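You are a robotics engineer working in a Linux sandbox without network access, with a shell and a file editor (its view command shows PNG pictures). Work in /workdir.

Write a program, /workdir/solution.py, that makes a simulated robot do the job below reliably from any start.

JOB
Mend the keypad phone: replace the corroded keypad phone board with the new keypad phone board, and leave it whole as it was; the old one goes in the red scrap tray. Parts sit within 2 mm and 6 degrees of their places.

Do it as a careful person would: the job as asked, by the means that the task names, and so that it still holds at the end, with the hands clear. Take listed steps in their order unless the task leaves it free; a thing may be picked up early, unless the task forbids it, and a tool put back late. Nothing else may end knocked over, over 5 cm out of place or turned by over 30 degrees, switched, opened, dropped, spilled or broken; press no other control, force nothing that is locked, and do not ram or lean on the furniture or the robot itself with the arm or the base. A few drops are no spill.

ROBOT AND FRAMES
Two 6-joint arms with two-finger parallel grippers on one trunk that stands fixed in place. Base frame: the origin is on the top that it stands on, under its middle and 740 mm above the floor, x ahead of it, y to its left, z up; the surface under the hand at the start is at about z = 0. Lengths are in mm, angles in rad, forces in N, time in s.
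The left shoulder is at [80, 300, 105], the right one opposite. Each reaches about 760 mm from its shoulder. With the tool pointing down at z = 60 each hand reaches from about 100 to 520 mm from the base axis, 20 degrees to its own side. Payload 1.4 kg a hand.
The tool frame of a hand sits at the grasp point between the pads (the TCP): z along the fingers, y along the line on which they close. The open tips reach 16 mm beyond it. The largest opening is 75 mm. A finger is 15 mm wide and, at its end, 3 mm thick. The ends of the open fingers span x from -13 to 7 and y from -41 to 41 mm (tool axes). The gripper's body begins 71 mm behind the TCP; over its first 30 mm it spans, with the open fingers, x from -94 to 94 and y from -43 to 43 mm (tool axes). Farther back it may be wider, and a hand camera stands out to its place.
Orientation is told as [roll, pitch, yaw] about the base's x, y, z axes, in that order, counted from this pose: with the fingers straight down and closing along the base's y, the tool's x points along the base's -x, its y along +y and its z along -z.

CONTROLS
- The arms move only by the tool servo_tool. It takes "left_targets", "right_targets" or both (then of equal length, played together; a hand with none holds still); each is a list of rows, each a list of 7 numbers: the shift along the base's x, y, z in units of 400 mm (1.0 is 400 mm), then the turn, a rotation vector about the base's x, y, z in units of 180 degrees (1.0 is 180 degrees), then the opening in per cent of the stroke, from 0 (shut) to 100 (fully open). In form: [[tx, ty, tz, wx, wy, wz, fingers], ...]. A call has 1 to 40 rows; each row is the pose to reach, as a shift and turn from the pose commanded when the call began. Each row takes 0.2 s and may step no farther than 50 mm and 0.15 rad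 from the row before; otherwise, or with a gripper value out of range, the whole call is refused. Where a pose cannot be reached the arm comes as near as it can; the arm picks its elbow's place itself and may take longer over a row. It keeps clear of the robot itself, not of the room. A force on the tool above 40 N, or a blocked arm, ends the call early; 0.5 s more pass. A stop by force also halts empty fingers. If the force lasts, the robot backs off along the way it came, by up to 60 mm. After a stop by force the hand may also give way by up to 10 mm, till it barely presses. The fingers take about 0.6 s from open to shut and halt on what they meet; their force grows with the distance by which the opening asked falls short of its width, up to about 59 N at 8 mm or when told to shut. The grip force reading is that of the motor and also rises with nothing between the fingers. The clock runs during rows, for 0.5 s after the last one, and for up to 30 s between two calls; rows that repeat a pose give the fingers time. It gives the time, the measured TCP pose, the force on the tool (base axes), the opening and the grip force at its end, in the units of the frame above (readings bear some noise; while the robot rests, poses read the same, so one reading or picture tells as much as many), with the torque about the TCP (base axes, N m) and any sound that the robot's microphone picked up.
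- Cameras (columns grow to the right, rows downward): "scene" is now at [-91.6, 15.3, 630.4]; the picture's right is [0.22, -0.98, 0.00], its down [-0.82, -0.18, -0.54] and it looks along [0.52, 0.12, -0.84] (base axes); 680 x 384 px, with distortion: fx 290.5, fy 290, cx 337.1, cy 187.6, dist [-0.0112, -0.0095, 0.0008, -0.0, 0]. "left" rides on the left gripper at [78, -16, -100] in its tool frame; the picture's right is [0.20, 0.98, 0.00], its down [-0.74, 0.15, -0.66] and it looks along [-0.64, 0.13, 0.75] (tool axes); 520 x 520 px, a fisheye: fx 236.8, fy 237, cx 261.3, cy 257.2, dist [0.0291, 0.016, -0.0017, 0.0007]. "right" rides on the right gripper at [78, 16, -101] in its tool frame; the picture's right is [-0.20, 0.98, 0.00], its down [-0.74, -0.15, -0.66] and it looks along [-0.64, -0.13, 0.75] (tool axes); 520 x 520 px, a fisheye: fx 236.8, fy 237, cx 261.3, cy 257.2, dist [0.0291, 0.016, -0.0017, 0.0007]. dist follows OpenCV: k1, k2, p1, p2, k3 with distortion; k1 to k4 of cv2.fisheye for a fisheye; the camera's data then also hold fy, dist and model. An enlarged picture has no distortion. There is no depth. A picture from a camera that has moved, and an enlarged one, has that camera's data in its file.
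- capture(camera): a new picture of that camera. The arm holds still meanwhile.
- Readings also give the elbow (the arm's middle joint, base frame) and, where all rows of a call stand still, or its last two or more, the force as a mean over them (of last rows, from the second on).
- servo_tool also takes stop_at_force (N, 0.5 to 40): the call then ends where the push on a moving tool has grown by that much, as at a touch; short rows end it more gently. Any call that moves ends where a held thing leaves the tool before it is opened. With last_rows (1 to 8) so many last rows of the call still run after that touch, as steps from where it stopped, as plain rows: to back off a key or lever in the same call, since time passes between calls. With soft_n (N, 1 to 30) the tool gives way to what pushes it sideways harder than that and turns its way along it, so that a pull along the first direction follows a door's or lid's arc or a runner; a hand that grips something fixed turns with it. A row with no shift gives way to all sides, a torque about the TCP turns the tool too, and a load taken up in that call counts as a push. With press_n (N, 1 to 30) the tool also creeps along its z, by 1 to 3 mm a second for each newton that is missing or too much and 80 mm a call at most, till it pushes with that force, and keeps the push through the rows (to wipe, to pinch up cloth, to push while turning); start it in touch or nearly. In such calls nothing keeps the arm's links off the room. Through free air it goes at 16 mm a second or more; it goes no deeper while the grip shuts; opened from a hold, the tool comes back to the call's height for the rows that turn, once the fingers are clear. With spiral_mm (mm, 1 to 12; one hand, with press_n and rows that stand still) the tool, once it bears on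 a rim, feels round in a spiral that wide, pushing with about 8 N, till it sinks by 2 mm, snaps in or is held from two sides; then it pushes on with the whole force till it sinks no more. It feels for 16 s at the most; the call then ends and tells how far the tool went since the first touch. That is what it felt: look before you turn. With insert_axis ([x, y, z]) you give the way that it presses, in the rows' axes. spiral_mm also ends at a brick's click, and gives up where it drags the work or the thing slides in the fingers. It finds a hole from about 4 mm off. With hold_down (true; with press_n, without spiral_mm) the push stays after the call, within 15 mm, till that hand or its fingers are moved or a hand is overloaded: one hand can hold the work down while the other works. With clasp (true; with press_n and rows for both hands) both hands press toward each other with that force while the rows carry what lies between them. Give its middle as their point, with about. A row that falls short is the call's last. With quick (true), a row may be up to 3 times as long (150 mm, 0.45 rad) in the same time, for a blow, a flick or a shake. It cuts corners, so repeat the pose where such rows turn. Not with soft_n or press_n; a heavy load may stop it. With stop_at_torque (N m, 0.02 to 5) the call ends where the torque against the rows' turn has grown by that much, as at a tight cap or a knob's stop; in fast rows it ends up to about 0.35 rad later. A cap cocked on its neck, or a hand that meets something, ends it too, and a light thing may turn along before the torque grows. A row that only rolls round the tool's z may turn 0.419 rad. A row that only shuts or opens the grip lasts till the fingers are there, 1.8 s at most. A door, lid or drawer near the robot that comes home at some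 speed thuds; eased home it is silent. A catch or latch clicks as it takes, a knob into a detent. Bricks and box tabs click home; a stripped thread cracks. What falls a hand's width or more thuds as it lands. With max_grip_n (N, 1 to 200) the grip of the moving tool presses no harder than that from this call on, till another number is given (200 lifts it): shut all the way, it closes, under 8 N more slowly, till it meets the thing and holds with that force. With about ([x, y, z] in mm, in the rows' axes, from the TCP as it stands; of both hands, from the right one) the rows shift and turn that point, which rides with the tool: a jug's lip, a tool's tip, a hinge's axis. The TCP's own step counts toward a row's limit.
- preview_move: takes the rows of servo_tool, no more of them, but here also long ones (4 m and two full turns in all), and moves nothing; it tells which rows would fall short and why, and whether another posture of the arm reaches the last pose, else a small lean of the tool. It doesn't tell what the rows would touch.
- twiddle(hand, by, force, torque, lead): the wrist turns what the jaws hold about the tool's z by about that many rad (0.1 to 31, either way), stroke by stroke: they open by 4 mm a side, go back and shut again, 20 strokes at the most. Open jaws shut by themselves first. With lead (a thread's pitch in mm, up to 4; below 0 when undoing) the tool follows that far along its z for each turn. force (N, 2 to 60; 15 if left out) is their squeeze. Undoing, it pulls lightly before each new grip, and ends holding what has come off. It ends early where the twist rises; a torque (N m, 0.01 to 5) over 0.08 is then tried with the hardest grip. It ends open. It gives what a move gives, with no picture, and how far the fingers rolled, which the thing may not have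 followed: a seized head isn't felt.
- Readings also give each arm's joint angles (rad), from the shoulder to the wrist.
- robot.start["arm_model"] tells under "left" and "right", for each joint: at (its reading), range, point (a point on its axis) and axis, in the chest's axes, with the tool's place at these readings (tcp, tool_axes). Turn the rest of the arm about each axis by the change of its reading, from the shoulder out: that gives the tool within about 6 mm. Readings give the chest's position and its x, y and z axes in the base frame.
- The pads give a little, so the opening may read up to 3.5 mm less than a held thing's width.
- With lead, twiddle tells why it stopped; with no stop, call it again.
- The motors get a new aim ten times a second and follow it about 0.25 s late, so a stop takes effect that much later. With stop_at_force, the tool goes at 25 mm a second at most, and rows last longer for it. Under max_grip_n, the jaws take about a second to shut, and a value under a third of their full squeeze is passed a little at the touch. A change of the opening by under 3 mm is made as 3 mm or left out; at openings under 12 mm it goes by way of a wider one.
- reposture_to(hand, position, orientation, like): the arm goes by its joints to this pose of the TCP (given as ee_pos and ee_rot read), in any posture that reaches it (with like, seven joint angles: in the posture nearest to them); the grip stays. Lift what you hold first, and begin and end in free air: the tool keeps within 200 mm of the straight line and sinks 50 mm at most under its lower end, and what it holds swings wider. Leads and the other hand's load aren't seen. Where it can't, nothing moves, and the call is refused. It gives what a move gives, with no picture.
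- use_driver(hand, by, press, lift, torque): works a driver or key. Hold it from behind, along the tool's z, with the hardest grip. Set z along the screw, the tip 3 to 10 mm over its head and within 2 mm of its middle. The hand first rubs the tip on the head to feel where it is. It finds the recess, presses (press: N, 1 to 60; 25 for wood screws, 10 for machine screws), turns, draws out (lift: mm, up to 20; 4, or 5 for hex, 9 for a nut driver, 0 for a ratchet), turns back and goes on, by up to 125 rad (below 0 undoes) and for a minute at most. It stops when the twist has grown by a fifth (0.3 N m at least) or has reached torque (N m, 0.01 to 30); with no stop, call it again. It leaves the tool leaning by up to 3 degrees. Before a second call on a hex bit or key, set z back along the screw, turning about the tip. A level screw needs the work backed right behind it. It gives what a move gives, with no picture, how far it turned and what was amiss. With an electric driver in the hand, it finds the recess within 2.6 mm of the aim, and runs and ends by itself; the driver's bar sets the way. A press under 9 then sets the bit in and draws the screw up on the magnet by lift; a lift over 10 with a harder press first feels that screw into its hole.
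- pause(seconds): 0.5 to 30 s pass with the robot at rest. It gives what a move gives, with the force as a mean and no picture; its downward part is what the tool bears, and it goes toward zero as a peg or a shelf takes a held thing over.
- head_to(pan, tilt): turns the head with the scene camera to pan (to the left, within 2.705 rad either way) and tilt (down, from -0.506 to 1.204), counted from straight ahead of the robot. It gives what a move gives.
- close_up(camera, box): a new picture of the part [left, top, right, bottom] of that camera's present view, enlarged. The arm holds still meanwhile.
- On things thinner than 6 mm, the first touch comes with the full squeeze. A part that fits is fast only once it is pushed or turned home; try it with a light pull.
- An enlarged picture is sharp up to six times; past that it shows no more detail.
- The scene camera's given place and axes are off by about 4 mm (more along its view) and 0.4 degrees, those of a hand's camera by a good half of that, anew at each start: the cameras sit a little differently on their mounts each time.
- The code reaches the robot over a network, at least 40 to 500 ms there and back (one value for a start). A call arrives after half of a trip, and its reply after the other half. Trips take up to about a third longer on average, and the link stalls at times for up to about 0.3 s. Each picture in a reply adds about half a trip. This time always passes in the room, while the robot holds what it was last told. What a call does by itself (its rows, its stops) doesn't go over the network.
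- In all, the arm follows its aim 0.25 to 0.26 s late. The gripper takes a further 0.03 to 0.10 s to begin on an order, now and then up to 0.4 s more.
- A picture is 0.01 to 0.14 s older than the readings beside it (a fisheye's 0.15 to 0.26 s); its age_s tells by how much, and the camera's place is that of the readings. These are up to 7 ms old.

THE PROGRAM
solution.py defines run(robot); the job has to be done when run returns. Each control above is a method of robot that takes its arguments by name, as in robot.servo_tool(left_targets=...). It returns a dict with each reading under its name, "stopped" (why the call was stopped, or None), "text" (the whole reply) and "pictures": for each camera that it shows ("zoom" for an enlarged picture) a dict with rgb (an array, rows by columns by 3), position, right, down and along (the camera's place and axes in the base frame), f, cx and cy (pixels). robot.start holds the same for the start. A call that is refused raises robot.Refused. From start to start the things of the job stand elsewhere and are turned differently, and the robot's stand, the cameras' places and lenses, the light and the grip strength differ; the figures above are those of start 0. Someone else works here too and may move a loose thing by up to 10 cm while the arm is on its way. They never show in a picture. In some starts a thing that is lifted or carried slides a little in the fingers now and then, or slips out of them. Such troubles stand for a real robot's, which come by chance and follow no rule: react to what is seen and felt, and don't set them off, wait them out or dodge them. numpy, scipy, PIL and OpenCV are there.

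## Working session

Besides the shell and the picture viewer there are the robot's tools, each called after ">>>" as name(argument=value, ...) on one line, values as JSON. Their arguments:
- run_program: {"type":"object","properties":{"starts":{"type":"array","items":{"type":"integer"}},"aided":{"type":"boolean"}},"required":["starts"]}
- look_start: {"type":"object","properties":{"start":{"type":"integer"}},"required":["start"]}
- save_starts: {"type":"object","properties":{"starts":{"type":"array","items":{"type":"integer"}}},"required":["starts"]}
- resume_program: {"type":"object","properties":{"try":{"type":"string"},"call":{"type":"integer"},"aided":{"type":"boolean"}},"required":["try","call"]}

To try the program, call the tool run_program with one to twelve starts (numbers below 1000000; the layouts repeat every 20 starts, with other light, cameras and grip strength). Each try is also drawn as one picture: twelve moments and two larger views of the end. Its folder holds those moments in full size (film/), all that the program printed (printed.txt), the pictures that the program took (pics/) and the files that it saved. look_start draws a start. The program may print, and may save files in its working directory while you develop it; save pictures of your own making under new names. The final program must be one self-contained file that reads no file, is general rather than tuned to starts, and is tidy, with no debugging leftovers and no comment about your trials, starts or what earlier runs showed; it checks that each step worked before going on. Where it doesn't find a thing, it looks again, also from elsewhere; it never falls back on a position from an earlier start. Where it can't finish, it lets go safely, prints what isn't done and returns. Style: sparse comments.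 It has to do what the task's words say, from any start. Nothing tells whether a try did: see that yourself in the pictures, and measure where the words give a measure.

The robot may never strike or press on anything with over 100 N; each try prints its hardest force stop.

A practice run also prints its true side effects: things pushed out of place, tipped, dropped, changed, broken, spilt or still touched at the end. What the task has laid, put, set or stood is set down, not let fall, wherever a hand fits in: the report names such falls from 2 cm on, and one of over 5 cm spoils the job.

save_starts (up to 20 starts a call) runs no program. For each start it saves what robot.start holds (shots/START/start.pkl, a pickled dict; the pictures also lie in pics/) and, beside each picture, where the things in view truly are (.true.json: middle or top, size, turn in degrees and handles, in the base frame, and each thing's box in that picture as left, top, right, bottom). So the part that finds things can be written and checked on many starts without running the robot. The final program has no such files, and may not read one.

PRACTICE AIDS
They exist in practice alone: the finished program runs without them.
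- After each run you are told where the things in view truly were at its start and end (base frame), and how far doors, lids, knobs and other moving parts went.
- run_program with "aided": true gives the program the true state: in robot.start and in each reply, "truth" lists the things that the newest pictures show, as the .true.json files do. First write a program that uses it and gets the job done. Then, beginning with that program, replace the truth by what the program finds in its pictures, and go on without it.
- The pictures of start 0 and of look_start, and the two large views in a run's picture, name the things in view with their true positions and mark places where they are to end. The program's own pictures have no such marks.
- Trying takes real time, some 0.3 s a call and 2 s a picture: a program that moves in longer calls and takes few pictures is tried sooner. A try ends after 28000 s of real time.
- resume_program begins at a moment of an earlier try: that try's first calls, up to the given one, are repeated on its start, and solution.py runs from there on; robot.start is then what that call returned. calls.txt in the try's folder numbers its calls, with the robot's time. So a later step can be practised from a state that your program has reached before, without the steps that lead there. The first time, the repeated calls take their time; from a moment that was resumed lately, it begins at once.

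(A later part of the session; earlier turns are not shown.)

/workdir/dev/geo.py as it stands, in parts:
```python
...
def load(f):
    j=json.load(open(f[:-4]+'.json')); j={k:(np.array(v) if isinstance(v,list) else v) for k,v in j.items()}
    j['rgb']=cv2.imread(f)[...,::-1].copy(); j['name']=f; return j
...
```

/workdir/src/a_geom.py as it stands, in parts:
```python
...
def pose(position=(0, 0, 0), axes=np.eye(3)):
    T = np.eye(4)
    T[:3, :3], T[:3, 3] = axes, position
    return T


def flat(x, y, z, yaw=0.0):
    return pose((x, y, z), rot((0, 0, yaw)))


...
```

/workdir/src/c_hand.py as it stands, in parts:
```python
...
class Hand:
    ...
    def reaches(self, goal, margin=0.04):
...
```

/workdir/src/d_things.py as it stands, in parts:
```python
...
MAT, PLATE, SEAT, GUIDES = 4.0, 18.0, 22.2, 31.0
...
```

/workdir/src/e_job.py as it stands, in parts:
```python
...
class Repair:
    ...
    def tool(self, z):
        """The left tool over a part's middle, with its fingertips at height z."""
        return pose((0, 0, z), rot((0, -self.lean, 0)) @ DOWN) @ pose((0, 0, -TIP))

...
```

```bash
cd /workdir; cut -c1-210 runs/039_start313/trace.txt | sed -n '/DROP old/,$p' | grep -v "^.*> \(unbrace\|recover\)" | head -100
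```

```text
[138 293s] DROP old -22 -84 0.16
[139 296s]   travel l [270.  41.  65.] miss [ 0.8 -0.6 -3.3] [ 0.5  0.5 -0.4] calls 1
[142 303s] ! scrap_old_board the corroded board slipped out of the fingers
[144 306s] > scrap_old_board
[144 306s] > find corroded board
[145 308s]   travel l [270.  40.  85.] miss [ 0.6  1.2 -1.6] [-0.3  0.8 -0.1] calls 1
[146 308s]   glance left corroded board True [271.    41.73 -11.28] -10 [0.59, 0.71, 0.79, 0.81, 0.8, 0.76, 0.72, 0.67, 0.62]
[147 308s]   m l ['corro'] 0.98/301 0.67/206 tip [-0.48 -1.9  84.65] [ 0.2 -0.7 -0.2]   f [ 0.9 -1.   0.7] op 55.8
[147 308s] > grasp corroded board 
[149 316s]   m l ['corro'] 0.98/284 tip [29.57 -0.56 38.61] [-0.1  0.2 -0.1]   f [-0.2  1.8 -0.8] op 36.3
[151 320s]   m l ['corro'] 0.98/274 tip [29.39  0.47 26.94] [-0.2  0.   0.1]   f [ 0.9  0.2 -1.6] op 36.3
[157 339s]   m l ['corro'] 0.92/255 tip [30.22 -0.62 23.54] [ 0.3 -0.3  0.2]   f [ 3.5 -2.5  1.7] op 36.3
[159 345s]   raise (16,) [ 1.88 -0.72  8.47] [-0.9  1.4 -6. ]
[160 345s]   m l ['corro'] 0.97/252 tip [30.24 -0.21 23.83] [ 2.4 -4.4 -0. ]   inhand [-1.28  0.17  1.69 -2.44  4.4   0.04] f [-0.9  1.4 -6. ] op 24.9
[160 345s] > find scrap tray
[161 348s] STOPPED stopped in row 3 (left hand): the held thing left the tool; the commanded pose is now the measured one
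[161 348s] ! find scrap tray the left arm was stopped (stopped in row 3 (left hand): the held thing left the tool; the commanded pose is now the measured one)
[161 348s] ! scrap_old_board the left arm was stopped (stopped in row 3 (left hand): the held thing left the tool; the commanded pose is now the measured one)
[163 351s] > scrap_old_board
[163 351s] > find corroded board
[165 354s]   travel l [270.  44.  85.] miss [-2.6  0.  -1.8] [-0.1  0.2  0.1] calls 2
[166 354s]   glance left corroded board True [265.69  45.53 -11.25] -10 [0.58, 0.71, 0.81, 0.82, 0.81, 0.76, 0.73, 0.67, 0.63]
[167 354s]   m l ['corro'] 0.96/296 0.68/208 tip [ 2.79 -1.97 85.35] [ 0.2 -0.2 -1.7]   f [ 1.5 -0.9  0.5] op 56.4
[167 354s] > grasp corroded board 
[170 366s]   m l ['corro'] 0.99/283 tip [29.08 -1.11 37.86] [-0.9  0.1 -0.2]   f [-0.5  0.4  0. ] op 34.5
[176 385s]   m l ['corro'] 0.90/251 tip [28.55 -2.   27.5 ] [ 0.4 -0.1  0.2]   f [-1.6  0.7  0.3] op 34.5
[182 404s]   m l ['corro'] 0.92/245 tip [27.81 -3.11 24.67] [-0.7  0.4 -0.1]   f [-0.4 -2.9  3.9] op 34.2
[188 423s]   m l ['corro'] 0.92/244 tip [27.85 -3.12 24.31] [-0.6  0.1 -0.1]   f [-1.3 -2.9  3.1] op 34.2
[194 442s]   m l ['corro'] 0.91/244 tip [27.96 -3.14 24.33] [-0.8  0.3 -0.1]   f [-1.4 -2.9  2.5] op 34.2
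[196 448s]   raise (16,) [3.17 9.59 5.74] [-1.9  0.4 -5.4]
[197 448s]   m l ['corro'] 0.91/230 tip [28.77 -0.16 23.58] [ 2.4 -0.3  0.2]   inhand [ 0.23  0.23 -0.24 -2.36  0.3  -0.25] f [-1.9  0.4 -5.4] op 24.9
[197 448s] > find scrap tray
[198 450s] STOPPED stopped in row 3 (left hand): the held thing left the tool; the commanded pose is now the measured one
[198 450s] ! find scrap tray the left arm was stopped (stopped in row 3 (left hand): the held thing left the tool; the commanded pose is now the measured one)
[198 450s] ! scrap_old_board the left arm was stopped (stopped in row 3 (left hand): the held thing left the tool; the commanded pose is now the measured one)
[200 454s] > scrap_old_board
[200 454s] > find corroded board
[202 457s]   travel l [270.  60.  83.] miss [-0.6 -0.3 -3.1] [-0.3  0.2 -0.1] calls 2
[203 457s]   glance left corroded board True [267.35  51.92 -11.42] -5 [0.61, 0.69, 0.76, 0.79, 0.75, 0.73, 0.68, 0.64, 0.6]
[204 457s]   m l ['corro'] 0.88/270 0.86/265 0.60/185 tip [ 0.43  9.16 83.45] [-0.2 -0.1 -2.1]   f [ 1.7 -0.2  0.1] op 56.1
[204 457s] > grasp corroded board 
[207 471s]   m l ['corro'] 0.86/266 tip [ 0.02  0.11 37.81] [ 1.  -0.1  0.1]   f [-0.2  1.1  0.8] op 52.2
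[212 490s] ! grasp corroded board  the fingers find no room beside the corroded board
[212 490s] ! scrap_old_board the fingers find no room beside the corroded board
[214 495s] > scrap_old_board
[214 495s] > find corroded board
[215 496s]   travel l [268.  50.  85.] miss [ 0.   0.7 -3.5] [-0.  -0.2  0.1] calls 1
[216 496s]   glance left corroded board True [268.32  53.03 -16.57] -5 [0.53, 0.59, 0.69, 0.77, 0.77, 0.76, 0.72, 0.69, 0.64]
[217 496s]   m l ['corro'] 0.86/266 0.87/267 0.61/188 tip [-0.44 -2.47 84.94] [ 0.5  0.2 -0. ]   f [1.5 0.  1.2] op 56.1
[217 496s] > grasp corroded board 
[219 506s]   m l ['corro'] 0.86/247 tip [29.39 -0.79 37.92] [-0.4  0.1 -0.1]   f [ 0.3 -0.3  0. ] op 36.3
[224 525s] ! grasp corroded board  the fingers find no room beside the corroded board
[224 525s] ! scrap_old_board the fingers find no room beside the corroded board
[226 530s] > scrap_old_board
[226 530s] > find corroded board
[227 531s]   travel l [269.  51.  83.] miss [-0.6  1.3 -1.7] [-0.  -0.3  0.1] calls 1
[228 531s]   glance left corroded board True [268.36  52.58 -17.14] -5 [0.53, 0.58, 0.68, 0.77, 0.77, 0.77, 0.72, 0.69, 0.64]
[229 531s]   m l ['corro'] 0.86/266 0.86/266 0.62/192 tip [ 0.2  -1.2  83.59] [0.3 0.3 0. ]   f [ 0.7 -1.   0.2] op 56.1
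[229 531s] > grasp corroded board 
[231 542s]   m l ['corro'] 0.93/270 tip [29.41 -0.15 38.45] [-0.6  0.1 -0.3]   f [ 1.  -0.4  0.3] op 36.3
[236 560s] ! grasp corroded board  the fingers find no room beside the corroded board
[236 560s] ! scrap_old_board the fingers find no room beside the corroded board
[238 566s] > scrap_old_board
[238 566s] > find corroded board
[239 568s]   travel l [270.  54.  82.] miss [-1.3 -0.8 -0.9] [0.  0.1 0.1] calls 1
[240 568s]   glance left corroded board True [268.67  52.74 -17.19] -5 [0.54, 0.59, 0.69, 0.77, 0.77, 0.77, 0.72, 0.69, 0.64]
[241 568s]   m l ['corro'] 0.86/265 0.86/266 0.62/191 tip [ 0.94  1.41 82.72] [ 0.2 -0.1 -0. ]   f [ 0.7 -1.5  0. ] op 56.4
[241 568s] > grasp corroded board 
[243 577s]   m l ['corro'] 0.85/263 tip [-0.17  0.75 37.79] [0.1 0.2 0. ]   f [-0.2  0.1  0.6] op 52.5
[248 597s] ! grasp corroded board  the fingers find no room beside the corroded board
[248 597s] ! scrap_old_board the fingers find no room beside the corroded board
[250 602s] > scrap_old_board
[250 602s] > find corroded board
[251 603s]   travel l [269.  52.  84.] miss [-0.3 -0.3 -3. ] [-0.  -0.1 -0. ] calls 1
[252 603s]   glance left corroded board True [268.69  51.86 -16.48] -10 [0.55, 0.61, 0.7, 0.76, 0.76, 0.76, 0.72, 0.68, 0.64]
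[253 603s]   m l ['corro'] 0.88/270 0.88/271 0.62/191 tip [-0.05 -0.18 84.79] [0.2 0.1 0.1]   f [ 0.9 -0.1  0. ] op 56.4
[253 603s] > grasp corroded board 
[255 613s]   m l ['corro'] 0.93/269 tip [28.96 -0.88 37.64] [-0.5  0.2 -0.3]   f [-0.4  0.   0.3] op 36.3
[260 632s] ! grasp corroded board  the fingers find no room beside the corroded board
[260 632s] ! scrap_old_board the fingers find no room beside the corroded board
[262 638s] > scrap_old_board
[262 638s] > find corroded board
[263 639s]   travel l [269.  53.  84.] miss [-0.  -0.2 -1.9] [ 0.   0.1 -0.2] calls 1
[264 639s]   glance left corroded board True [268.67  52.84 -16.98] -5 [0.54, 0.59, 0.69, 0.77, 0.77, 0.76, 0.72, 0.69, 0.65]
[265 639s]   m l ['corro'] 0.87/269 0.87/269 0.63/193 tip [-0.27  0.63 83.96] [ 0.2 -0.1  0.4]   f [ 0.7 -0.8 -0.8] op 56.4
[265 639s] > grasp corroded board 
[267 650s]   m l ['corro'] 0.90/260 tip [29.07 -1.34 38.52] [-0.6  0.  -0.2]   f [-0.2  0.4 -0.3] op 36.3
[272 669s] ! grasp corroded board  the fingers find no room beside the corroded board
[272 669s] ! scrap_old_board the fingers find no room beside the corroded board
[274 674s] > scrap_old_board
[274 674s] > find corroded board
[275 675s]   travel l [269.  54.  84.] miss [-0.3 -0.8 -2.4] [-0.1 -0.2  0.2] calls 1
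[276 675s]   glance left corroded board True [268.91  53.11 -16.83] -5 [0.55, 0.61, 0.69, 0.77, 0.78, 0.75, 0.73, 0.68, 0.64]
[277 675s]   m l ['corro'] 0.88/270 0.88/270 0.62/191 tip [ 0.19  1.73 84.1 ] [ 0.2  0.3 -0. ]   f [ 1.2 -0.6  0.2] op 56.4
[277 675s] > grasp corroded board 
[279 685s]   m l ['corro'] 0.85/262 tip [ 1.15  1.14 36.76] [0.2 0.1 0.1]   f [ 0.3 -0.4 -0.2] op 52.5
[284 704s] ! grasp corroded board  the fingers find no room beside the corroded board
[284 704s] ! scrap_old_board the fingers find no room beside the corroded board
[286 710s] > scrap_old_board
[286 710s] > find corroded board
```

```bash
cd /workdir; cut -c1-210 runs/039_start313/trace.txt | sed -n '/> pull/,/DROP old/p' | grep -v "^.*> \(unbrace\|recover\)" | head -80; echo ======; cut -c1-210 runs/039_start307/trace.txt | sed -n '/DROP back2/,$p' | grep -v "^.*> \(unbrace\|recover\)" | head -70
```

```text
[28 60s] > pull
[29 61s]   pull 8.7 41.9 [-0.6 -1.3 -4.1]
[30 62s]   pull 10.4 42.0 [-0.1 -1.7 -4.7]
[31 63s]   pull 12.1 42.1 [-0.2 -0.7 -7.8]
[32 64s]   pull 13.9 42.1 [ 0.7 -2.2 -7.2]
[33 66s]   pull 15.7 42.2 [-0.2 -2.1 -8.4]
[34 67s]   pull 17.4 42.3 [ -1.4  -3.3 -10.4]
[35 68s] HEARD pop
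[35 68s]   pull 14.2 47.3 [-1.4 -1.9 -3.4]
[36 69s]   pull 2.6 60.8 [-0.2 -0.1 -0.7]
[37 71s]   travel l [340. 150.  68.] miss [-0.8  0.9  1.4] [-0.2  0.1 -0.2] calls 1
[38 71s]   m l ['phone', 'back '] 1.00/153 0.96/450 tip [ 3.28 42.94 50.28] [-0.2 -0.5  0.1]  rel [ 2.79 42.98 26.3  -0.09 -0.3  -0.07]  inhand [-0.5   0.04  0.02  0.1   0.19 -0.21] f [-1.5  0.4 -1.6] op 46.5
[39 71s] shows True
[42 84s]   travel r [ 300. -398.  149.] miss [ 0.1 -1.6  0.6] [-0.2  0.2  0.1] calls 1
[42 84s] > lay_aside back of the phone
[42 84s] > fetch back of the phone
[43 84s]   m l ['back '] 0.94/144 tip [ 0.52 -0.07 24.01] [-0.3 -0.2  0.2]   inhand [-0.53  0.08 -0.01  0.26  0.17 -0.19] f [-1.6  0.  -0.7] op 46.5
[43 84s] DROP back1 12 -65 0.03
[44 87s]   travel l [312.  47.  66.] miss [-1.7 -0.6 -0.1] [0.3 0.2 0.2] calls 1
[47 92s] ! lay_aside back of the phone the back of the phone slipped out of the fingers
[49 95s] > lay_aside back of the phone
[49 95s] > fetch back of the phone
[49 95s] > find back of the phone
[50 96s]   travel l [310.  48.  83.] miss [-0.2  0.1  2.1] [-0.4 -0.2 -0.1] calls 1
[51 96s]   glance left back of the phone True [312.21  41.68 -11.38] -20 [0.66, 0.73, 0.81, 0.88, 0.89, 0.86, 0.8, 0.74, 0.68]
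[52 96s]   m l ['back '] 0.99/212 0.86/184 tip [-4.17 20.7  69.44] [-19.6   0.6   2. ]   f [ 1.  -1.   1.2] op 56.1
[52 96s] > grasp back of the phone 
[54 103s]   m l ['back '] 0.96/205 tip [ 0.43  0.99 46.6 ] [0.1 0.7 0.4]   f [ 0.  -0.6  0.5] op 56.1
[57 111s]   m l ['back '] 1.00/214 tip [ 0.37  0.55 37.9 ] [-0.5 -0.4 -0. ]   f [ 0.6  0.9 -0.9] op 56.1
[63 130s]   m l ['back '] 1.00/214 tip [-0.21 -0.21 24.44] [-0.3 -0.1  0.1]   f [-0.3 -0.9  2.8] op 56.1
[65 135s]   raise (16,) [-0.37  0.46  1.56] [-0.2  0.6 -0.1]
[66 135s]   m l ['back '] 0.99/150 tip [-0.31 -0.18 24.43] [-0.2 -0.1  0.1]   inhand [ 0.3   0.19 -0.43  0.23  0.08 -0.12] f [-0.2  0.6 -0.1] op 46.5
[68 135s] spot [290.7  412.13 -17.28] 0.0031807582541230153
[69 138s] STOPPED stopped in row 5 (left hand): the held thing left the tool; the commanded pose is now the measured one
[69 138s] ! lay_aside back of the phone the left arm was stopped (stopped in row 5 (left hand): the held thing left the tool; the commanded pose is now the measured one)
[71 141s] > lay_aside back of the phone
[71 141s] > fetch back of the phone
[71 141s] > find back of the phone
[73 145s]   travel l [311. 107.  88.] miss [ 0.  -0.5 -2.1] [ 0.   0.4 -0.5] calls 2
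[74 145s]   glance left back of the phone True [313.14  50.63 -18.25] -20 [0.77, 0.75, 0.74, 0.71, 0.66, 0.62, 0.57, 0.53, 0.48]
[75 148s]   travel l [315.  53.  89.] miss [-1.5 -2.  -4.2] [ 0.5  0.5 -0.3] calls 1
[76 148s]   glance left back of the phone True [313.12  52.52 -12.22] -20 [0.65, 0.72, 0.77, 0.81, 0.85, 0.85, 0.83, 0.79, 0.73]
[77 148s]   m l ['back '] 0.92/196 0.86/184 tip [ 2.59 24.12 69.06] [-29.   -0.5   1.4]   f [ 0.5  0.7 -1. ] op 55.8
[77 148s] > grasp back of the phone 
[78 152s] REACH row 8 (row 8: joint 4 at its end (1 is at the shoulder); short by 8.0 mm and 0.035 rad)
[78 152s] ! grasp back of the phone  the left arm was stopped (out of reach)
[78 152s] ! fetch back of the phone the left arm was stopped (out of reach)
[78 152s] ! lay_aside back of the phone the left arm was stopped (out of reach)
[80 155s] > lay_aside back of the phone
[80 155s] > fetch back of the phone
[80 155s] > find back of the phone
[82 159s]   travel l [316.  64.  86.] miss [-0.1  0.8 -1.4] [ 0.   0.9 -0.6] calls 2
[83 159s]   glance left back of the phone True [312.44  52.8   -5.27] -20 [0.83, 0.84, 0.83, 0.8, 0.76, 0.7, 0.64, 0.6, 0.55]
[84 159s]   m l ['back '] 0.96/191 0.85/169 tip [-1.23 31.34 63.24] [-27.5  -1.2   0.6]   f [ 1.2 -1.6  0.9] op 55.8
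[84 159s] > grasp back of the phone 
[87 169s]   m l ['back '] 0.96/205 tip [-0.19  0.42 44.29] [-0.9  0.5  0.4]   f [ 0.1 -0.4  1.2] op 55.8
[89 173s]   m l ['back '] 0.96/205 tip [ 0.36 -0.08 36.86] [ 0.2  0.1 -0. ]   f [ 0.9 -1.3  0.2] op 55.8
[95 192s]   m l ['back '] 0.97/207 tip [-0.22  0.55 25.05] [-0.3 -0.4  0.1]   f [ 1.  -2.   1.3] op 55.8
[101 211s]   m l ['back '] 0.94/202 tip [ 0.49 -0.09 25.53] [-0.1 -0.3 -0.1]   f [ 2.2 -3.   2.5] op 55.8
[107 230s]   m l ['back '] 0.96/205 tip [-0.16  0.7  25.22] [ 0.  -0.1 -0.1]   f [-0.5  0.   1.5] op 55.8
[109 235s]   raise (16,) [ 0.49  1.94 -1.31] [ 2.3 -3.8 -0.1]
[110 235s]   m l ['back '] 0.99/153 tip [-0.24 -0.15 25.37] [-0.2  0.1 -0. ]   inhand [ 0.25  0.17 -1.37  0.22 -0.13  0.01] f [ 2.3 -3.8 -0.1] op 46.5
[112 235s] spot [290.7  412.13 -17.28] 0.0031807582541230153
[113 241s]   travel l [290. 411.  56.] miss [-0.   0.1 -3.8] [ 0.1  1.1 -0.5] calls 1
[114 241s]   m l ['back '] 0.99/155 tip [-0.35 -0.13 26.05] [0.1 2.1 0.1]   inhand [ 0.49  0.12 -2.04 -0.09 -2.15 -0.06] f [ 0.1 -0.4  0.9] op 46.5
[114 241s] > set_down 
[116 246s]   raise (-4,) [-0.05  0.45 -3.99] [-0.3 -0.1  0.2]
[117 248s]   raise (-4,) [-0.05  0.15 -4.19] [-0.2 -1.4 -0.1]
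[118 249s]   raise (-4,) [-0.35  0.15 -3.09] [ 0.3 -0.5  0.5]
[119 250s]   raise (-4,) [-1.05  0.35 -5.09] [2.2 1.7 2.6]
[120 252s]   raise (-4,) [-0.95 -0.05 -8.19] [2.8 0.8 5.4]
[120 252s] > release 9
[123 256s]   m l ['back '] 0.95/204 tip [ 0.21 -1.07 44.63] [0.2 1.6 0.2]   f [ 0.5  0.4 -0.5] op 56.4
[123 256s] > scrap_old_board
[123 256s] > find corroded board
[124 260s]   travel l [322. 113.  86.] miss [-0.2 -0.9 -2.7] [ 0.6  0.9 -0.3] calls 1
[125 260s]   glance left corroded board True [323.54 110.36   0.47] -20 [0.62, 0.7, 0.8, 0.83, 0.8, 0.75, 0.69, 0.65, 0.6]
[126 260s]   m l ['corro'] 0.97/299 0.71/218 tip [-2.18  3.02 69.35] [-0.9 -1.4  0.5]   f [-0.7  0.6 -0.6] op 56.4
[126 260s] > grasp corroded board 
[128 268s]   m l ['corro'] 0.97/298 tip [ 0.   -0.09 37.63] [0.  0.3 0. ]   f [-0.2  0.6 -0.3] op 52.5
======
[232 456s] DROP back2 15 64 -0.07
[233 459s]   travel l [422. 192.  67.] miss [ 0.1 -1.   1.1] [-0.1  0.1 -0.3] calls 1
[236 464s] ! close_phone the back of the phone slipped out of the fingers
[238 467s] > close_phone
[238 467s] > fetch back of the phone
[238 467s] > find back of the phone
[239 468s]   travel l [422. 190.  84.] miss [-0.1 -0.2 -0.1] [ 0.2  0.2 -0. ] calls 1
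[240 468s]   glance left back of the phone True [422.18 189.99 -11.71] -45 [0.76, 0.81, 0.86, 0.88, 0.86, 0.81, 0.75, 0.69, 0.63]
[241 468s]   m l ['back '] 0.84/180 0.96/206 0.86/183 tip [  1.4  -16.19  73.6 ] [19.   0.6 -1.3]   f [-0.7  0.2 -0.5] op 55.9
[241 468s] > grasp back of the phone 
[243 474s]   m l ['back '] 0.96/205 tip [ 1.17 -1.02 46.77] [1.7 1.1 0.4]   f [-0.6  0.5 -0.7] op 55.9
[246 482s]   m l ['back '] 1.00/214 tip [ 0.65 -0.81 37.4 ] [-0.   0.1 -0.3]   f [0.2 0.7 0.2] op 55.9
[250 493s]   m l ['back '] 1.00/209 tip [ 0.41 -0.2  23.97] [ 0.1 -0.1  0.1]   f [ 1.2 -0.1  1.6] op 55.9
[252 498s]   raise (16,) [-0.   -0.2   4.82] [ 0.1 -0.4 -0.8]
[253 498s]   m l ['back '] 0.99/151 tip [ 0.42 -0.18 23.91] [ 0.  -0.1  0.1]   inhand [-0.42  0.18  0.09 -0.04  0.11 -0.11] f [ 0.1 -0.4 -0.8] op 46.6
[253 498s] > find phone clamp
[254 500s]   travel l [416. 204.  62.] miss [-0.5 -0.2  2.2] [ 0.2 -0.2  0. ] calls 1
[255 500s]   glance left phone clamp True [365.46 150.43   0.54] -45 [0.68, 0.79, 0.99, 1.03, 0.89, 0.62, 0.47, 0.35, 0.3]
[256 500s]   m l ['phone'] 0.93/508 tip [ 0.08 71.02 47.05] [0.7 0.8 0.1]   f [ 2.  -0.6 -0.7] op 46.6
[256 500s]   lean 0 floor 0.7
[256 500s] > carry_to_clamp
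[257 503s]   travel l [368. 153.  65.] miss [-0.9 -1.2  2. ] [-0.4 -0.3  0.3] calls 1
[258 503s]   m l ['phone', 'back '] 0.96/147 0.95/412 tip [-0.54  2.3  48.28] [ 0.5  0.4 -0.1]  rel [-2.23  1.97 25.74  0.67  0.97 -0.02]  inhand [-1.69 -0.33  1.45  0.2   0.58  0.09] f [ 1.1 -1.  -0.4] op 46.6
[258 503s] > seat_back
[258 503s] > line_up 19 1.5
[260 507s]   m l ['phone', 'back '] 0.99/151 0.95/413 tip [ 2.09 -0.98 40.25] [-0.4 -0.6 -0.2]  rel [ 0.86 -1.04 16.92 -0.84 -0.71 -0.45]  inhand [-1.23 -0.06  0.68 -0.47 -0.06 -0.23] f [-0.1 -1.5  0.5] op 46.6
[260 507s] > line_up 12.5 1.0
[263 515s]   m l ['phone', 'back '] 0.99/151 0.97/418 tip [ 1.57 -0.2  36.03] [ 0.5 -0.1  0.1]  rel [ 0.32 -0.26 12.69 -0.01 -0.14 -0.1 ]  inhand [-1.25 -0.06  0.66 -0.47 -0.07 -0.21] f [ 1.1 -0.8  0.4] op 46.6
[265 523s]   m l ['phone', 'back '] 1.00/153 0.94/471 tip [ 0.46 -0.4  25.05] [ 0.4 -0.1  0.2]  rel [-0.69 -0.33  1.69  0.35 -0.45  0.06]  inhand [-1.15  0.06  0.64 -0.09 -0.38 -0.1 ] f [-1.  -0.2  6.8] op 46.6
[267 528s] pressed 28 0 [ 0.6 -0.3  0.1]
[267 528s] > release
[269 532s] > press_cover 30
[273 542s] pressed 30 0 [ 2.7 -0.5  1. ]
[274 543s]   raise (22,) [ 0.25 -0.25  3.61] [ 0.8  0.5 -0.2]
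[276 545s]   m l ['phone', 'back '] 0.92/590 1.00/214 tip [-0.26 -0.68 52.44] [ 0.1  0.2 -0. ]  rel [-0.79 -0.16  1.78 -0.53 -0.26  0.22]  f [-0.5  0.   0.7] op 60.5
[276 545s] > press_cover 33
[280 556s] pressed 33 0 [ 3.2 -1.3  0.8]
[281 557s]   raise (22,) [ 0.32 -0.2   3.28] [ 1.5  0.4 -0.2]
[283 559s]   m l ['phone', 'back '] 0.93/592 1.00/214 tip [-0.86 -0.84 52.98] [-0.1  0.4  0.1]  rel [-0.89 -0.1   1.73 -0.5  -0.28  0.11]  f [-0.2  0.3 -0.9] op 60.4
[283 559s] > press_cover 35
[287 570s] pressed 35 0 [ 2.3 -1.5  2.1]
[288 571s]   raise (22,) [ 0.82 -0.1   3.56] [ 1.1  0.5 -0.2]
[290 573s]   m l ['phone', 'back '] 0.92/589 1.00/214 tip [-0.3  -0.53 54.12] [ 0.   0.3 -0.1]  rel [-0.93 -0.01  1.76 -0.53 -0.26  0.03]  f [-0.4  0.2 -0.6] op 59.7
[290 573s] ! close_phone the back has not snapped home
[292 576s] > close_phone
[293 576s]   m l ['phone', 'back '] 0.91/598 0.98/210 tip [ 0.29 -0.45 65.32] [-0.   0.3  0. ]  rel [-0.9  -0.02  1.91 -0.58 -0.15  0.06]  f [ 0.  -0.6 -1. ] op 59.7
[293 576s] > press_cover 30
[297 586s] pressed 30 0 [ 0.7 -0.7  1. ]
[298 588s]   raise (22,) [ 0.04 -0.14  3.35] [-1.6  0.2 -0.5]
[300 590s]   m l ['phone', 'back '] 0.92/585 1.00/214 tip [ 0.37 -0.55 51.54] [ 0.2  0.5 -0.2]  rel [-0.95 -0.01  1.8  -0.59 -0.22  0.03]  f [-1.1  0.2 -0.7] op 59.5
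[300 590s] > press_cover 33
[304 600s] pressed 33 0 [-0.4  0.9 -0.3]
[305 602s]   raise (22,) [ 0.55 -0.02  2.95] [ 0.  -1.1 -0.5]
[307 604s]   m l ['phone', 'back '] 0.93/591 1.00/213 tip [ 0.06  0.18 51.28] [-0.1  0.2 -0.1]  rel [-0.95  0.08  1.78 -0.62 -0.25  0.03]  f [0.5 0.6 0. ] op 60.4
[307 604s] > press_cover 35
[310 612s] HEARD snap
[311 614s] pressed 35 1 [ 1.6 -0.8  0.7]
[312 616s]   raise (22,) [0.25 0.01 3.95] [ 0.1 -0.4 -0.9]
[314 618s]   m l ['phone', 'back '] 0.91/579 0.99/211 tip [-0.14 -0.74 52.52] [-0.1  0.2 -0.1]  rel [-0.53 -0.12  0.53 -0.35 -0.36  0.01]  f [0.2 0.3 0.2] op 60.2
[314 618s] > withdraw
[317 624s]   travel l [340. 399. 111.] miss [ 0.1  1.1 -0.3] [0.1 0.5 0.2] calls 1
```

```bash
cd /workdir; for d in runs/03[0-9]*; do echo -n "$(basename $d): "; grep -E "pressed|> close_phone|> open_phone" $d/trace.txt 2>/dev/null | sed -E 's/.*pressed ([0-9]+) ([0-9]+).*/\1:\2/; s/.*close_phone/C/; s/.*open_phone/O/' | tr '\n' ' '; echo; done; python3 dev/see.py 3 1 039_313:147,157,160,182,207,231
```

```text
030_start1: O 28:1 C 28:1 30:2 33:2 
030_start10: O 28:1 C 28:1 30:1 
030_start11: O C 28:1 30:1 
030_start3: O C 28:1 30:1 
030_start5: O C 28:1 30:1 
030_start6: O C 28:1 30:1 
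030_start8: O C 28:1 30:1 
030_start9: O C 28:1 30:1 
031_start107: O C 28:1 30:1 
031_start112: O C 28:1 30:1 
031_start113: O 28:1 28:2 C 28:1 30:1 
031_start114: O 28:1 28:2 28:3 28:4 O O 28:5 O 28:6 28:7 28:8 O O 28:9 
031_start116: O 28:1 C 28:1 30:1 
031_start117: O 28:1 C 28:1 30:1 
031_start118: O 28:1 C 28:1 30:1 
031_start119: O 28:1 C 28:1 30:1 
032_start10: 28:1 30:1 28:1 30:1 28:2 30:2 28:1 30:1 28:1 30:2 28:1 30:2 28:1 30:1 28:1 30:1 28:1 30:1 28:1 30:1 
032_start114: C C 30:2 33:2 28:1 30:2 28:1 30:2 28:1 30:1 28:1 30:2 28:1 30:1 C C 28:1 30:1 28:1 30:1 28:1 30:1 28:1 30:1 
032_start13: 28:1 30:1 28:1 30:2 28:1 30:1 28:1 30:1 28:1 30:1 28:1 30:1 28:1 30:1 28:1 30:1 28:1 30:1 28:1 30:1 
032_start7: 28:1 30:2 28:1 30:2 28:1 30:1 28:1 30:1 28:1 30:1 28:1 30:1 28:1 30:1 28:1 30:1 28:1 30:2 C 28:1 30:1 
033_start10: 28:1 30:1 28:1 30:2 28:1 30:1 28:1 30:1 28:1 30:1 28:1 30:2 28:1 30:2 28:1 30:2 28:1 30:2 28:1 30:1 
033_start114: 28:1 30:1 28:1 30:1 28:1 30:1 28:1 30:1 C 28:1 30:1 28:1 30:2 28:1 30:1 28:1 30:1 C 28:1 30:1 28:1 30:2 
033_start4: 28:1 30:1 28:1 30:1 28:1 30:1 28:1 30:1 28:1 30:1 28:1 30:2 28:1 30:2 28:1 30:1 28:1 30:2 28:1 30:1 
033_start7: 28:1 30:1 28:1 30:1 28:1 30:1 28:1 30:1 28:1 30:1 28:1 30:2 28:1 30:2 28:1 30:1 28:1 30:1 28:1 30:1 
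034_start0: O 
034_start3: O C C 28:0 30:1 33:1 
034_start7: O O O 28:1 O 
035_start114: O C 28:1 30:1 
035_start117: O 28:1 O C 28:1 30:1 
035_start200: O 28:1 O 28:2 O C 28:1 30:1 
035_start201: O C C 28:1 30:1 
035_start202: O O 28:1 O 
035_start204: O C 28:1 30:1 
035_start207: O C 28:1 30:1 
035_start215: O C 28:1 30:1 
036_start202: C 28:1 30:1 
037_start202: 
038_start202: 
039_start304: O 28:1 O 
039_start306: O O 
039_start307: O C C 28:0 30:0 33:0 35:0 C 30:0 33:0 35:1 
039_start309: O C 28:1 30:1 
039_start313: O 
039_start318: O 28:1 O C 28:1 30:1 
```

View /workdir/pics/m.png

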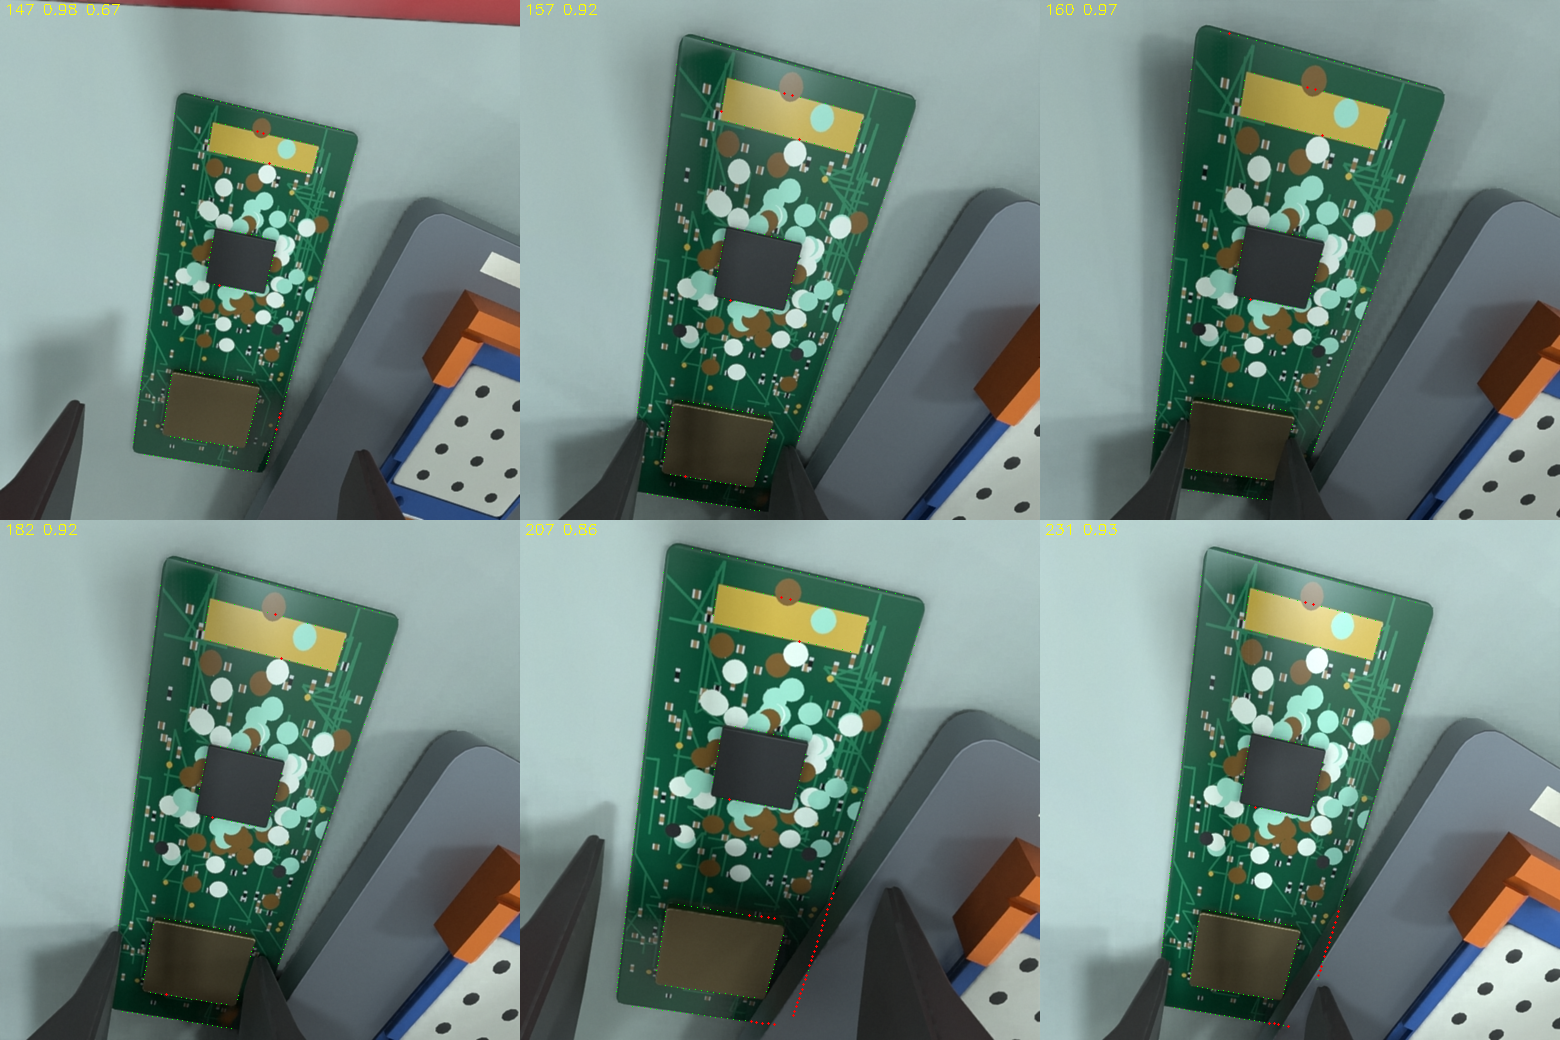

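```bash
cd /workdir; cat dev/lib.py | head -20; cat > dev/r1.py <<'E'
exec(open('dev/lib.py').read())
exec(open('src/e_job.py').read())
st=pickle.load(open('shots/6/start.pkl','rb'))
class R: start=st
J=Repair(R)
for hand in J.hands:
  for yaw in (-40,0,45):
    print(hand.side,yaw)
    for x in (440,400,360,320,280):
        row=[]
        for y in range(100,-241,-20):
            T=flat(x,y,MAT-SEAT,math.radians(yaw))@pose((29,0,0)); r=' .'
            for l in (0,4,-4,8,-8,12,-12,16,-16,20,-20,24,28):
                J.lean=math.radians(l)
                if hand.reaches(T@J.tool(40),0.08): r='%2d'%l; break
            row.append(r.rjust(3))
        print(x,*row)
print('   ',*['%3d'%y for y in range(100,-241,-20)])
E
python3 dev/r1.py
```

```text
import sys,glob,pickle,json,time; sys.path.insert(0,'dev')
from geo import load,camT,rect,grid,save,back,proj,tf
for _f in ('src/a_geom.py','src/b_vision.py','src/c_hand.py','src/d_things.py'): exec(open(_f).read())
def overlay(p,T,shape,others=(),scale=1,col=(0,255,0),im=None):
    s=Shot(p); P=shape.points[shape.visible(inv(T)[:3,3],others)]
    if im is None: im=cv2.resize(p['rgb'],None,fx=scale,fy=scale,interpolation=cv2.INTER_CUBIC)
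    for u,v in (s.project(apply(T,P))+0.5)*scale-0.5:
        if 0<=u<im.shape[1]-1 and 0<=v<im.shape[0]-1: cv2.circle(im,(int(round(u)),int(round(v))),0 if scale<1.5 else 1,col,-1)
    return im
def tile(ims,cols,f='pics/m.png'):
    h=max(i.shape[0] for i in ims); w=max(i.shape[1] for i in ims)
    W=np.zeros((h*((len(ims)+cols-1)//cols),w*min(cols,len(ims)),3),np.uint8)
    for k,i in enumerate(ims): W[k//cols*h:k//cols*h+i.shape[0],k%cols*w:k%cols*w+i.shape[1]]=i
    save(f,W)
def half(p):
    p=dict(p); p['cx']=p['cx']-.4; p['cy']=p['cy']-.4; return p
def tonepic(v):
    col=dict(orange=(255,120,0),gold=(200,200,0),green=(0,255,0),blue=(0,80,255),red=(255,0,0),mat=(90,90,90))
    return sum(v.tones[k][...,None]*np.array(c) for k,c in col.items()).clip(0,255).astype(np.uint8)
np.set_printoptions(precision=2, suppress=True, linewidth=180)
left -40
440   4   4   8   8  12  12  16  20  20  24  28   .   .   .   .   .   .   .
400   0   0   0   4   4   8  12  12  16  20  24  24  28   .   .   .   .   .
360   0   0   0   0   0   4   4   8  12  12  16  20  24  28   .   .   .   .
320   0   0   0   0   0   0   0   4   4   8  12  16  20  24  28   .   .   .
280   0   0   0   0   0   0   0   0   0   4   8  12  16  20  24  28   .   .
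left 0
440   4   4   4   8  12  12  16  20  24  28   .   .   .   .   .   .   .   .
400   0   0   0   0   4   4   8  12  16  20  24  28   .   .   .   .   .   .
360   0   0   0   0   0   0   0   4   8  12  16  20  28   .   .   .   .   .
320   0   0   0   0   0   0   0   0   0   4   8  16  20  28   .   .   .   .
280   0   0   0   0   0   0   0   0   0   0   4   8  12  20  28   .   .   .
left 45
440   0   0   0   0   0   8  20   .   .   .   .   .   .   .   .   .   .   .
400   0   0   0   0   0   0   0   0   .   .   .   .   .   .   .   .   .   .
360   0   0   0   0   0   0   0   0   0   0  -8   .   .   .   .   .   .   .
320   0   0   0   0   0   0   0   0   0   0   0   0  -8   .   .   .   .   .
280   0   0   0   0   0   0   0   0   0   0   0   0   0   0  -8 -20   .   .
right -40
440   .   .   .   .  16   8   4   0   0   0   0   0   0   0   0   0   0   0
400   .   .  20   0   0   0   0   0   0   0   0   0   0   0   0   0   0   0
360   .   0   0   0   0   0   0   0   0   0   0   0   0   0   0   0   0   0
320   0   0   0   0   0   0   0   0   0   0   0   0   0   0   0   0   0   0
280   0   0   0   0   0   0   0   0   0   0   0   0   0   0   0   0   0   0
right 0
440   .  28  24  20  16  12  12   8   4   4   4   0   0   0   0   0   0   0
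400  24  20  16  12   8   4   4   0   0   0   0   0   0   0   0   0   0   0
360  16  12   8   4   0   0   0   0   0   0   0   0   0   0   0   0   0   0
320   8   4   0   0   0   0   0   0   0   0   0   0   0   0   0   0   0   0
280   4   0   0   0   0   0   0   0   0   0   0   0   0   0   0   0   0   0
right 45
440  28  24  20  20  16  12  12   8   8   4   4   0   0   0   0   0   0   0
400  24  20  16  12  12   8   4   4   0   0   0   0   0   0   0   0   0   0
360  16  12  12   8   4   4   0   0   0   0   0   0   0   0   0   0   0   0
320  12   8   4   4   0   0   0   0   0   0   0   0   0   0   0   0   0   0
280   8   4   4   0   0   0   0   0   0   0   0   0   0   0   0   0   0   0
    100  80  60  40  20   0 -20 -40 -60 -80 -100 -120 -140 -160 -180 -200 -220 -240
```

```bash
cd /workdir; for r in 039_start307 034_start3 039_start309 039_start318; do echo == $r; grep -A4 "> work_onto_pins" runs/$r/trace.txt | grep " m l" | cut -c1-180 | tail -3;  grep "truth" runs/$r/trace.txt | grep -v "new key\|corroded\|frame\|cover" | head; done; ls runs/039_start307/pics | tail -32 | head -20; python3 - <<'E'
import json,glob
for f in sorted(glob.glob('/workdir/runs/039_start307/pics/*.true.json'))[-14:]:
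    j=json.load(open(f)); j=j if isinstance(j,list) else j.get('things',j)
    print(f[-22:],[(x['name'][:8],x.get('centre'),x.get('yaw'),x.get('tilt')) for x in j if 'centre' in x and any(k in x['name'] for k in ('new','frame','cover','shell','sheet'))])
E
```

```text
== 039_start307
[206 403s]   m l ['phone', 'new b'] 0.83/209 0.82/207 0.90/231 0.95/470 tip [28.89 -0.65 23.68] [ 0.7 -0.5 -0.4]  rel [-0.01 -0.34  0.52 -0.52  0.87 -0.25]  inhand [ 0.09  0.12  0.
[210 408s]   m l ['phone', 'new b'] 0.96/513 0.84/251 0.83/249 0.89/267 tip [27.24  0.02 45.09] [ 0.9  0.1 -0.4]  rel [ 0.22 -0.39  0.04 -0.67  0.79 -1.24]  f [ 0.2  0.3 -1.9] op 3
== 034_start3
[267 645s]   m l ['phone', 'new b'] 0.80/205 0.80/205 0.98/251 0.90/474 tip [-0.05 -0.34 20.32] [-0.  -3.5 -0.3]  rel [ 0.42 -0.25 -0.25 -0.11  0.22  0.07]  inhand [ 0.46  0.09  0.
[271 651s]   m l ['phone', 'new b'] 0.88/506 0.80/245 0.79/243 0.98/301 tip [-1.36  1.19 41.17] [ 0.4 -3.2 -0.3]  rel [ 0.42 -0.19 -0.39 -0.1   0.26  0.09]  f [ 0.7 -0.2 -0.5] op 5
== 039_start309
[216 437s]   m l ['phone', 'new b'] 0.84/211 0.82/206 0.94/240 0.99/495 tip [28.51  0.04 23.86] [-1.4  0.2  0. ]  rel [ 0.01  0.21 -0.42 -0.23 -0.03  0.  ]  inhand [ 0.51  0.24 -1.
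[220 442s]   m l ['phone', 'new b'] 0.99/534 0.85/253 0.94/283 tip [29.28 -0.66 46.81] [-1.1  0.5  0. ]  rel [-0.02  0.29 -0.78  0.3   0.18  0.08]  f [ 0.1 -0.9 -1.2] op 35.0
== 039_start318
[278 653s]   m l ['phone', 'new b'] 0.92/235 0.95/471 tip [30.56 -0.64 24.27] [ 0.7 -0.5 -0.3]  rel [ 0.44 -0.15  1.19 -4.21  0.12 -0.17]  inhand [-1.13  0.34  0.37 -4.87  0.59  0.
[282 658s]   m l ['phone', 'new b'] 0.95/514 0.84/253 0.84/253 0.91/273 tip [29.55 -0.48 46.82] [ 0.9 -0.2 -0.2]  rel [ 0.44 -0.26 -0.19 -0.36  0.55 -0.08]  f [ 0.9 -0.9 -1.3] op 3
288_zoom.json
288_zoom.png
292_zoom.json
292_zoom.png
295_zoom.json
295_zoom.png
297_left.json
297_left.png
298_zoom.json
298_zoom.png
300_zoom.json
300_zoom.png
303_zoom.json
303_zoom.png
306_zoom.json
306_zoom.png
308_zoom.json
308_zoom.png
320_zoom.json
320_zoom.png
```

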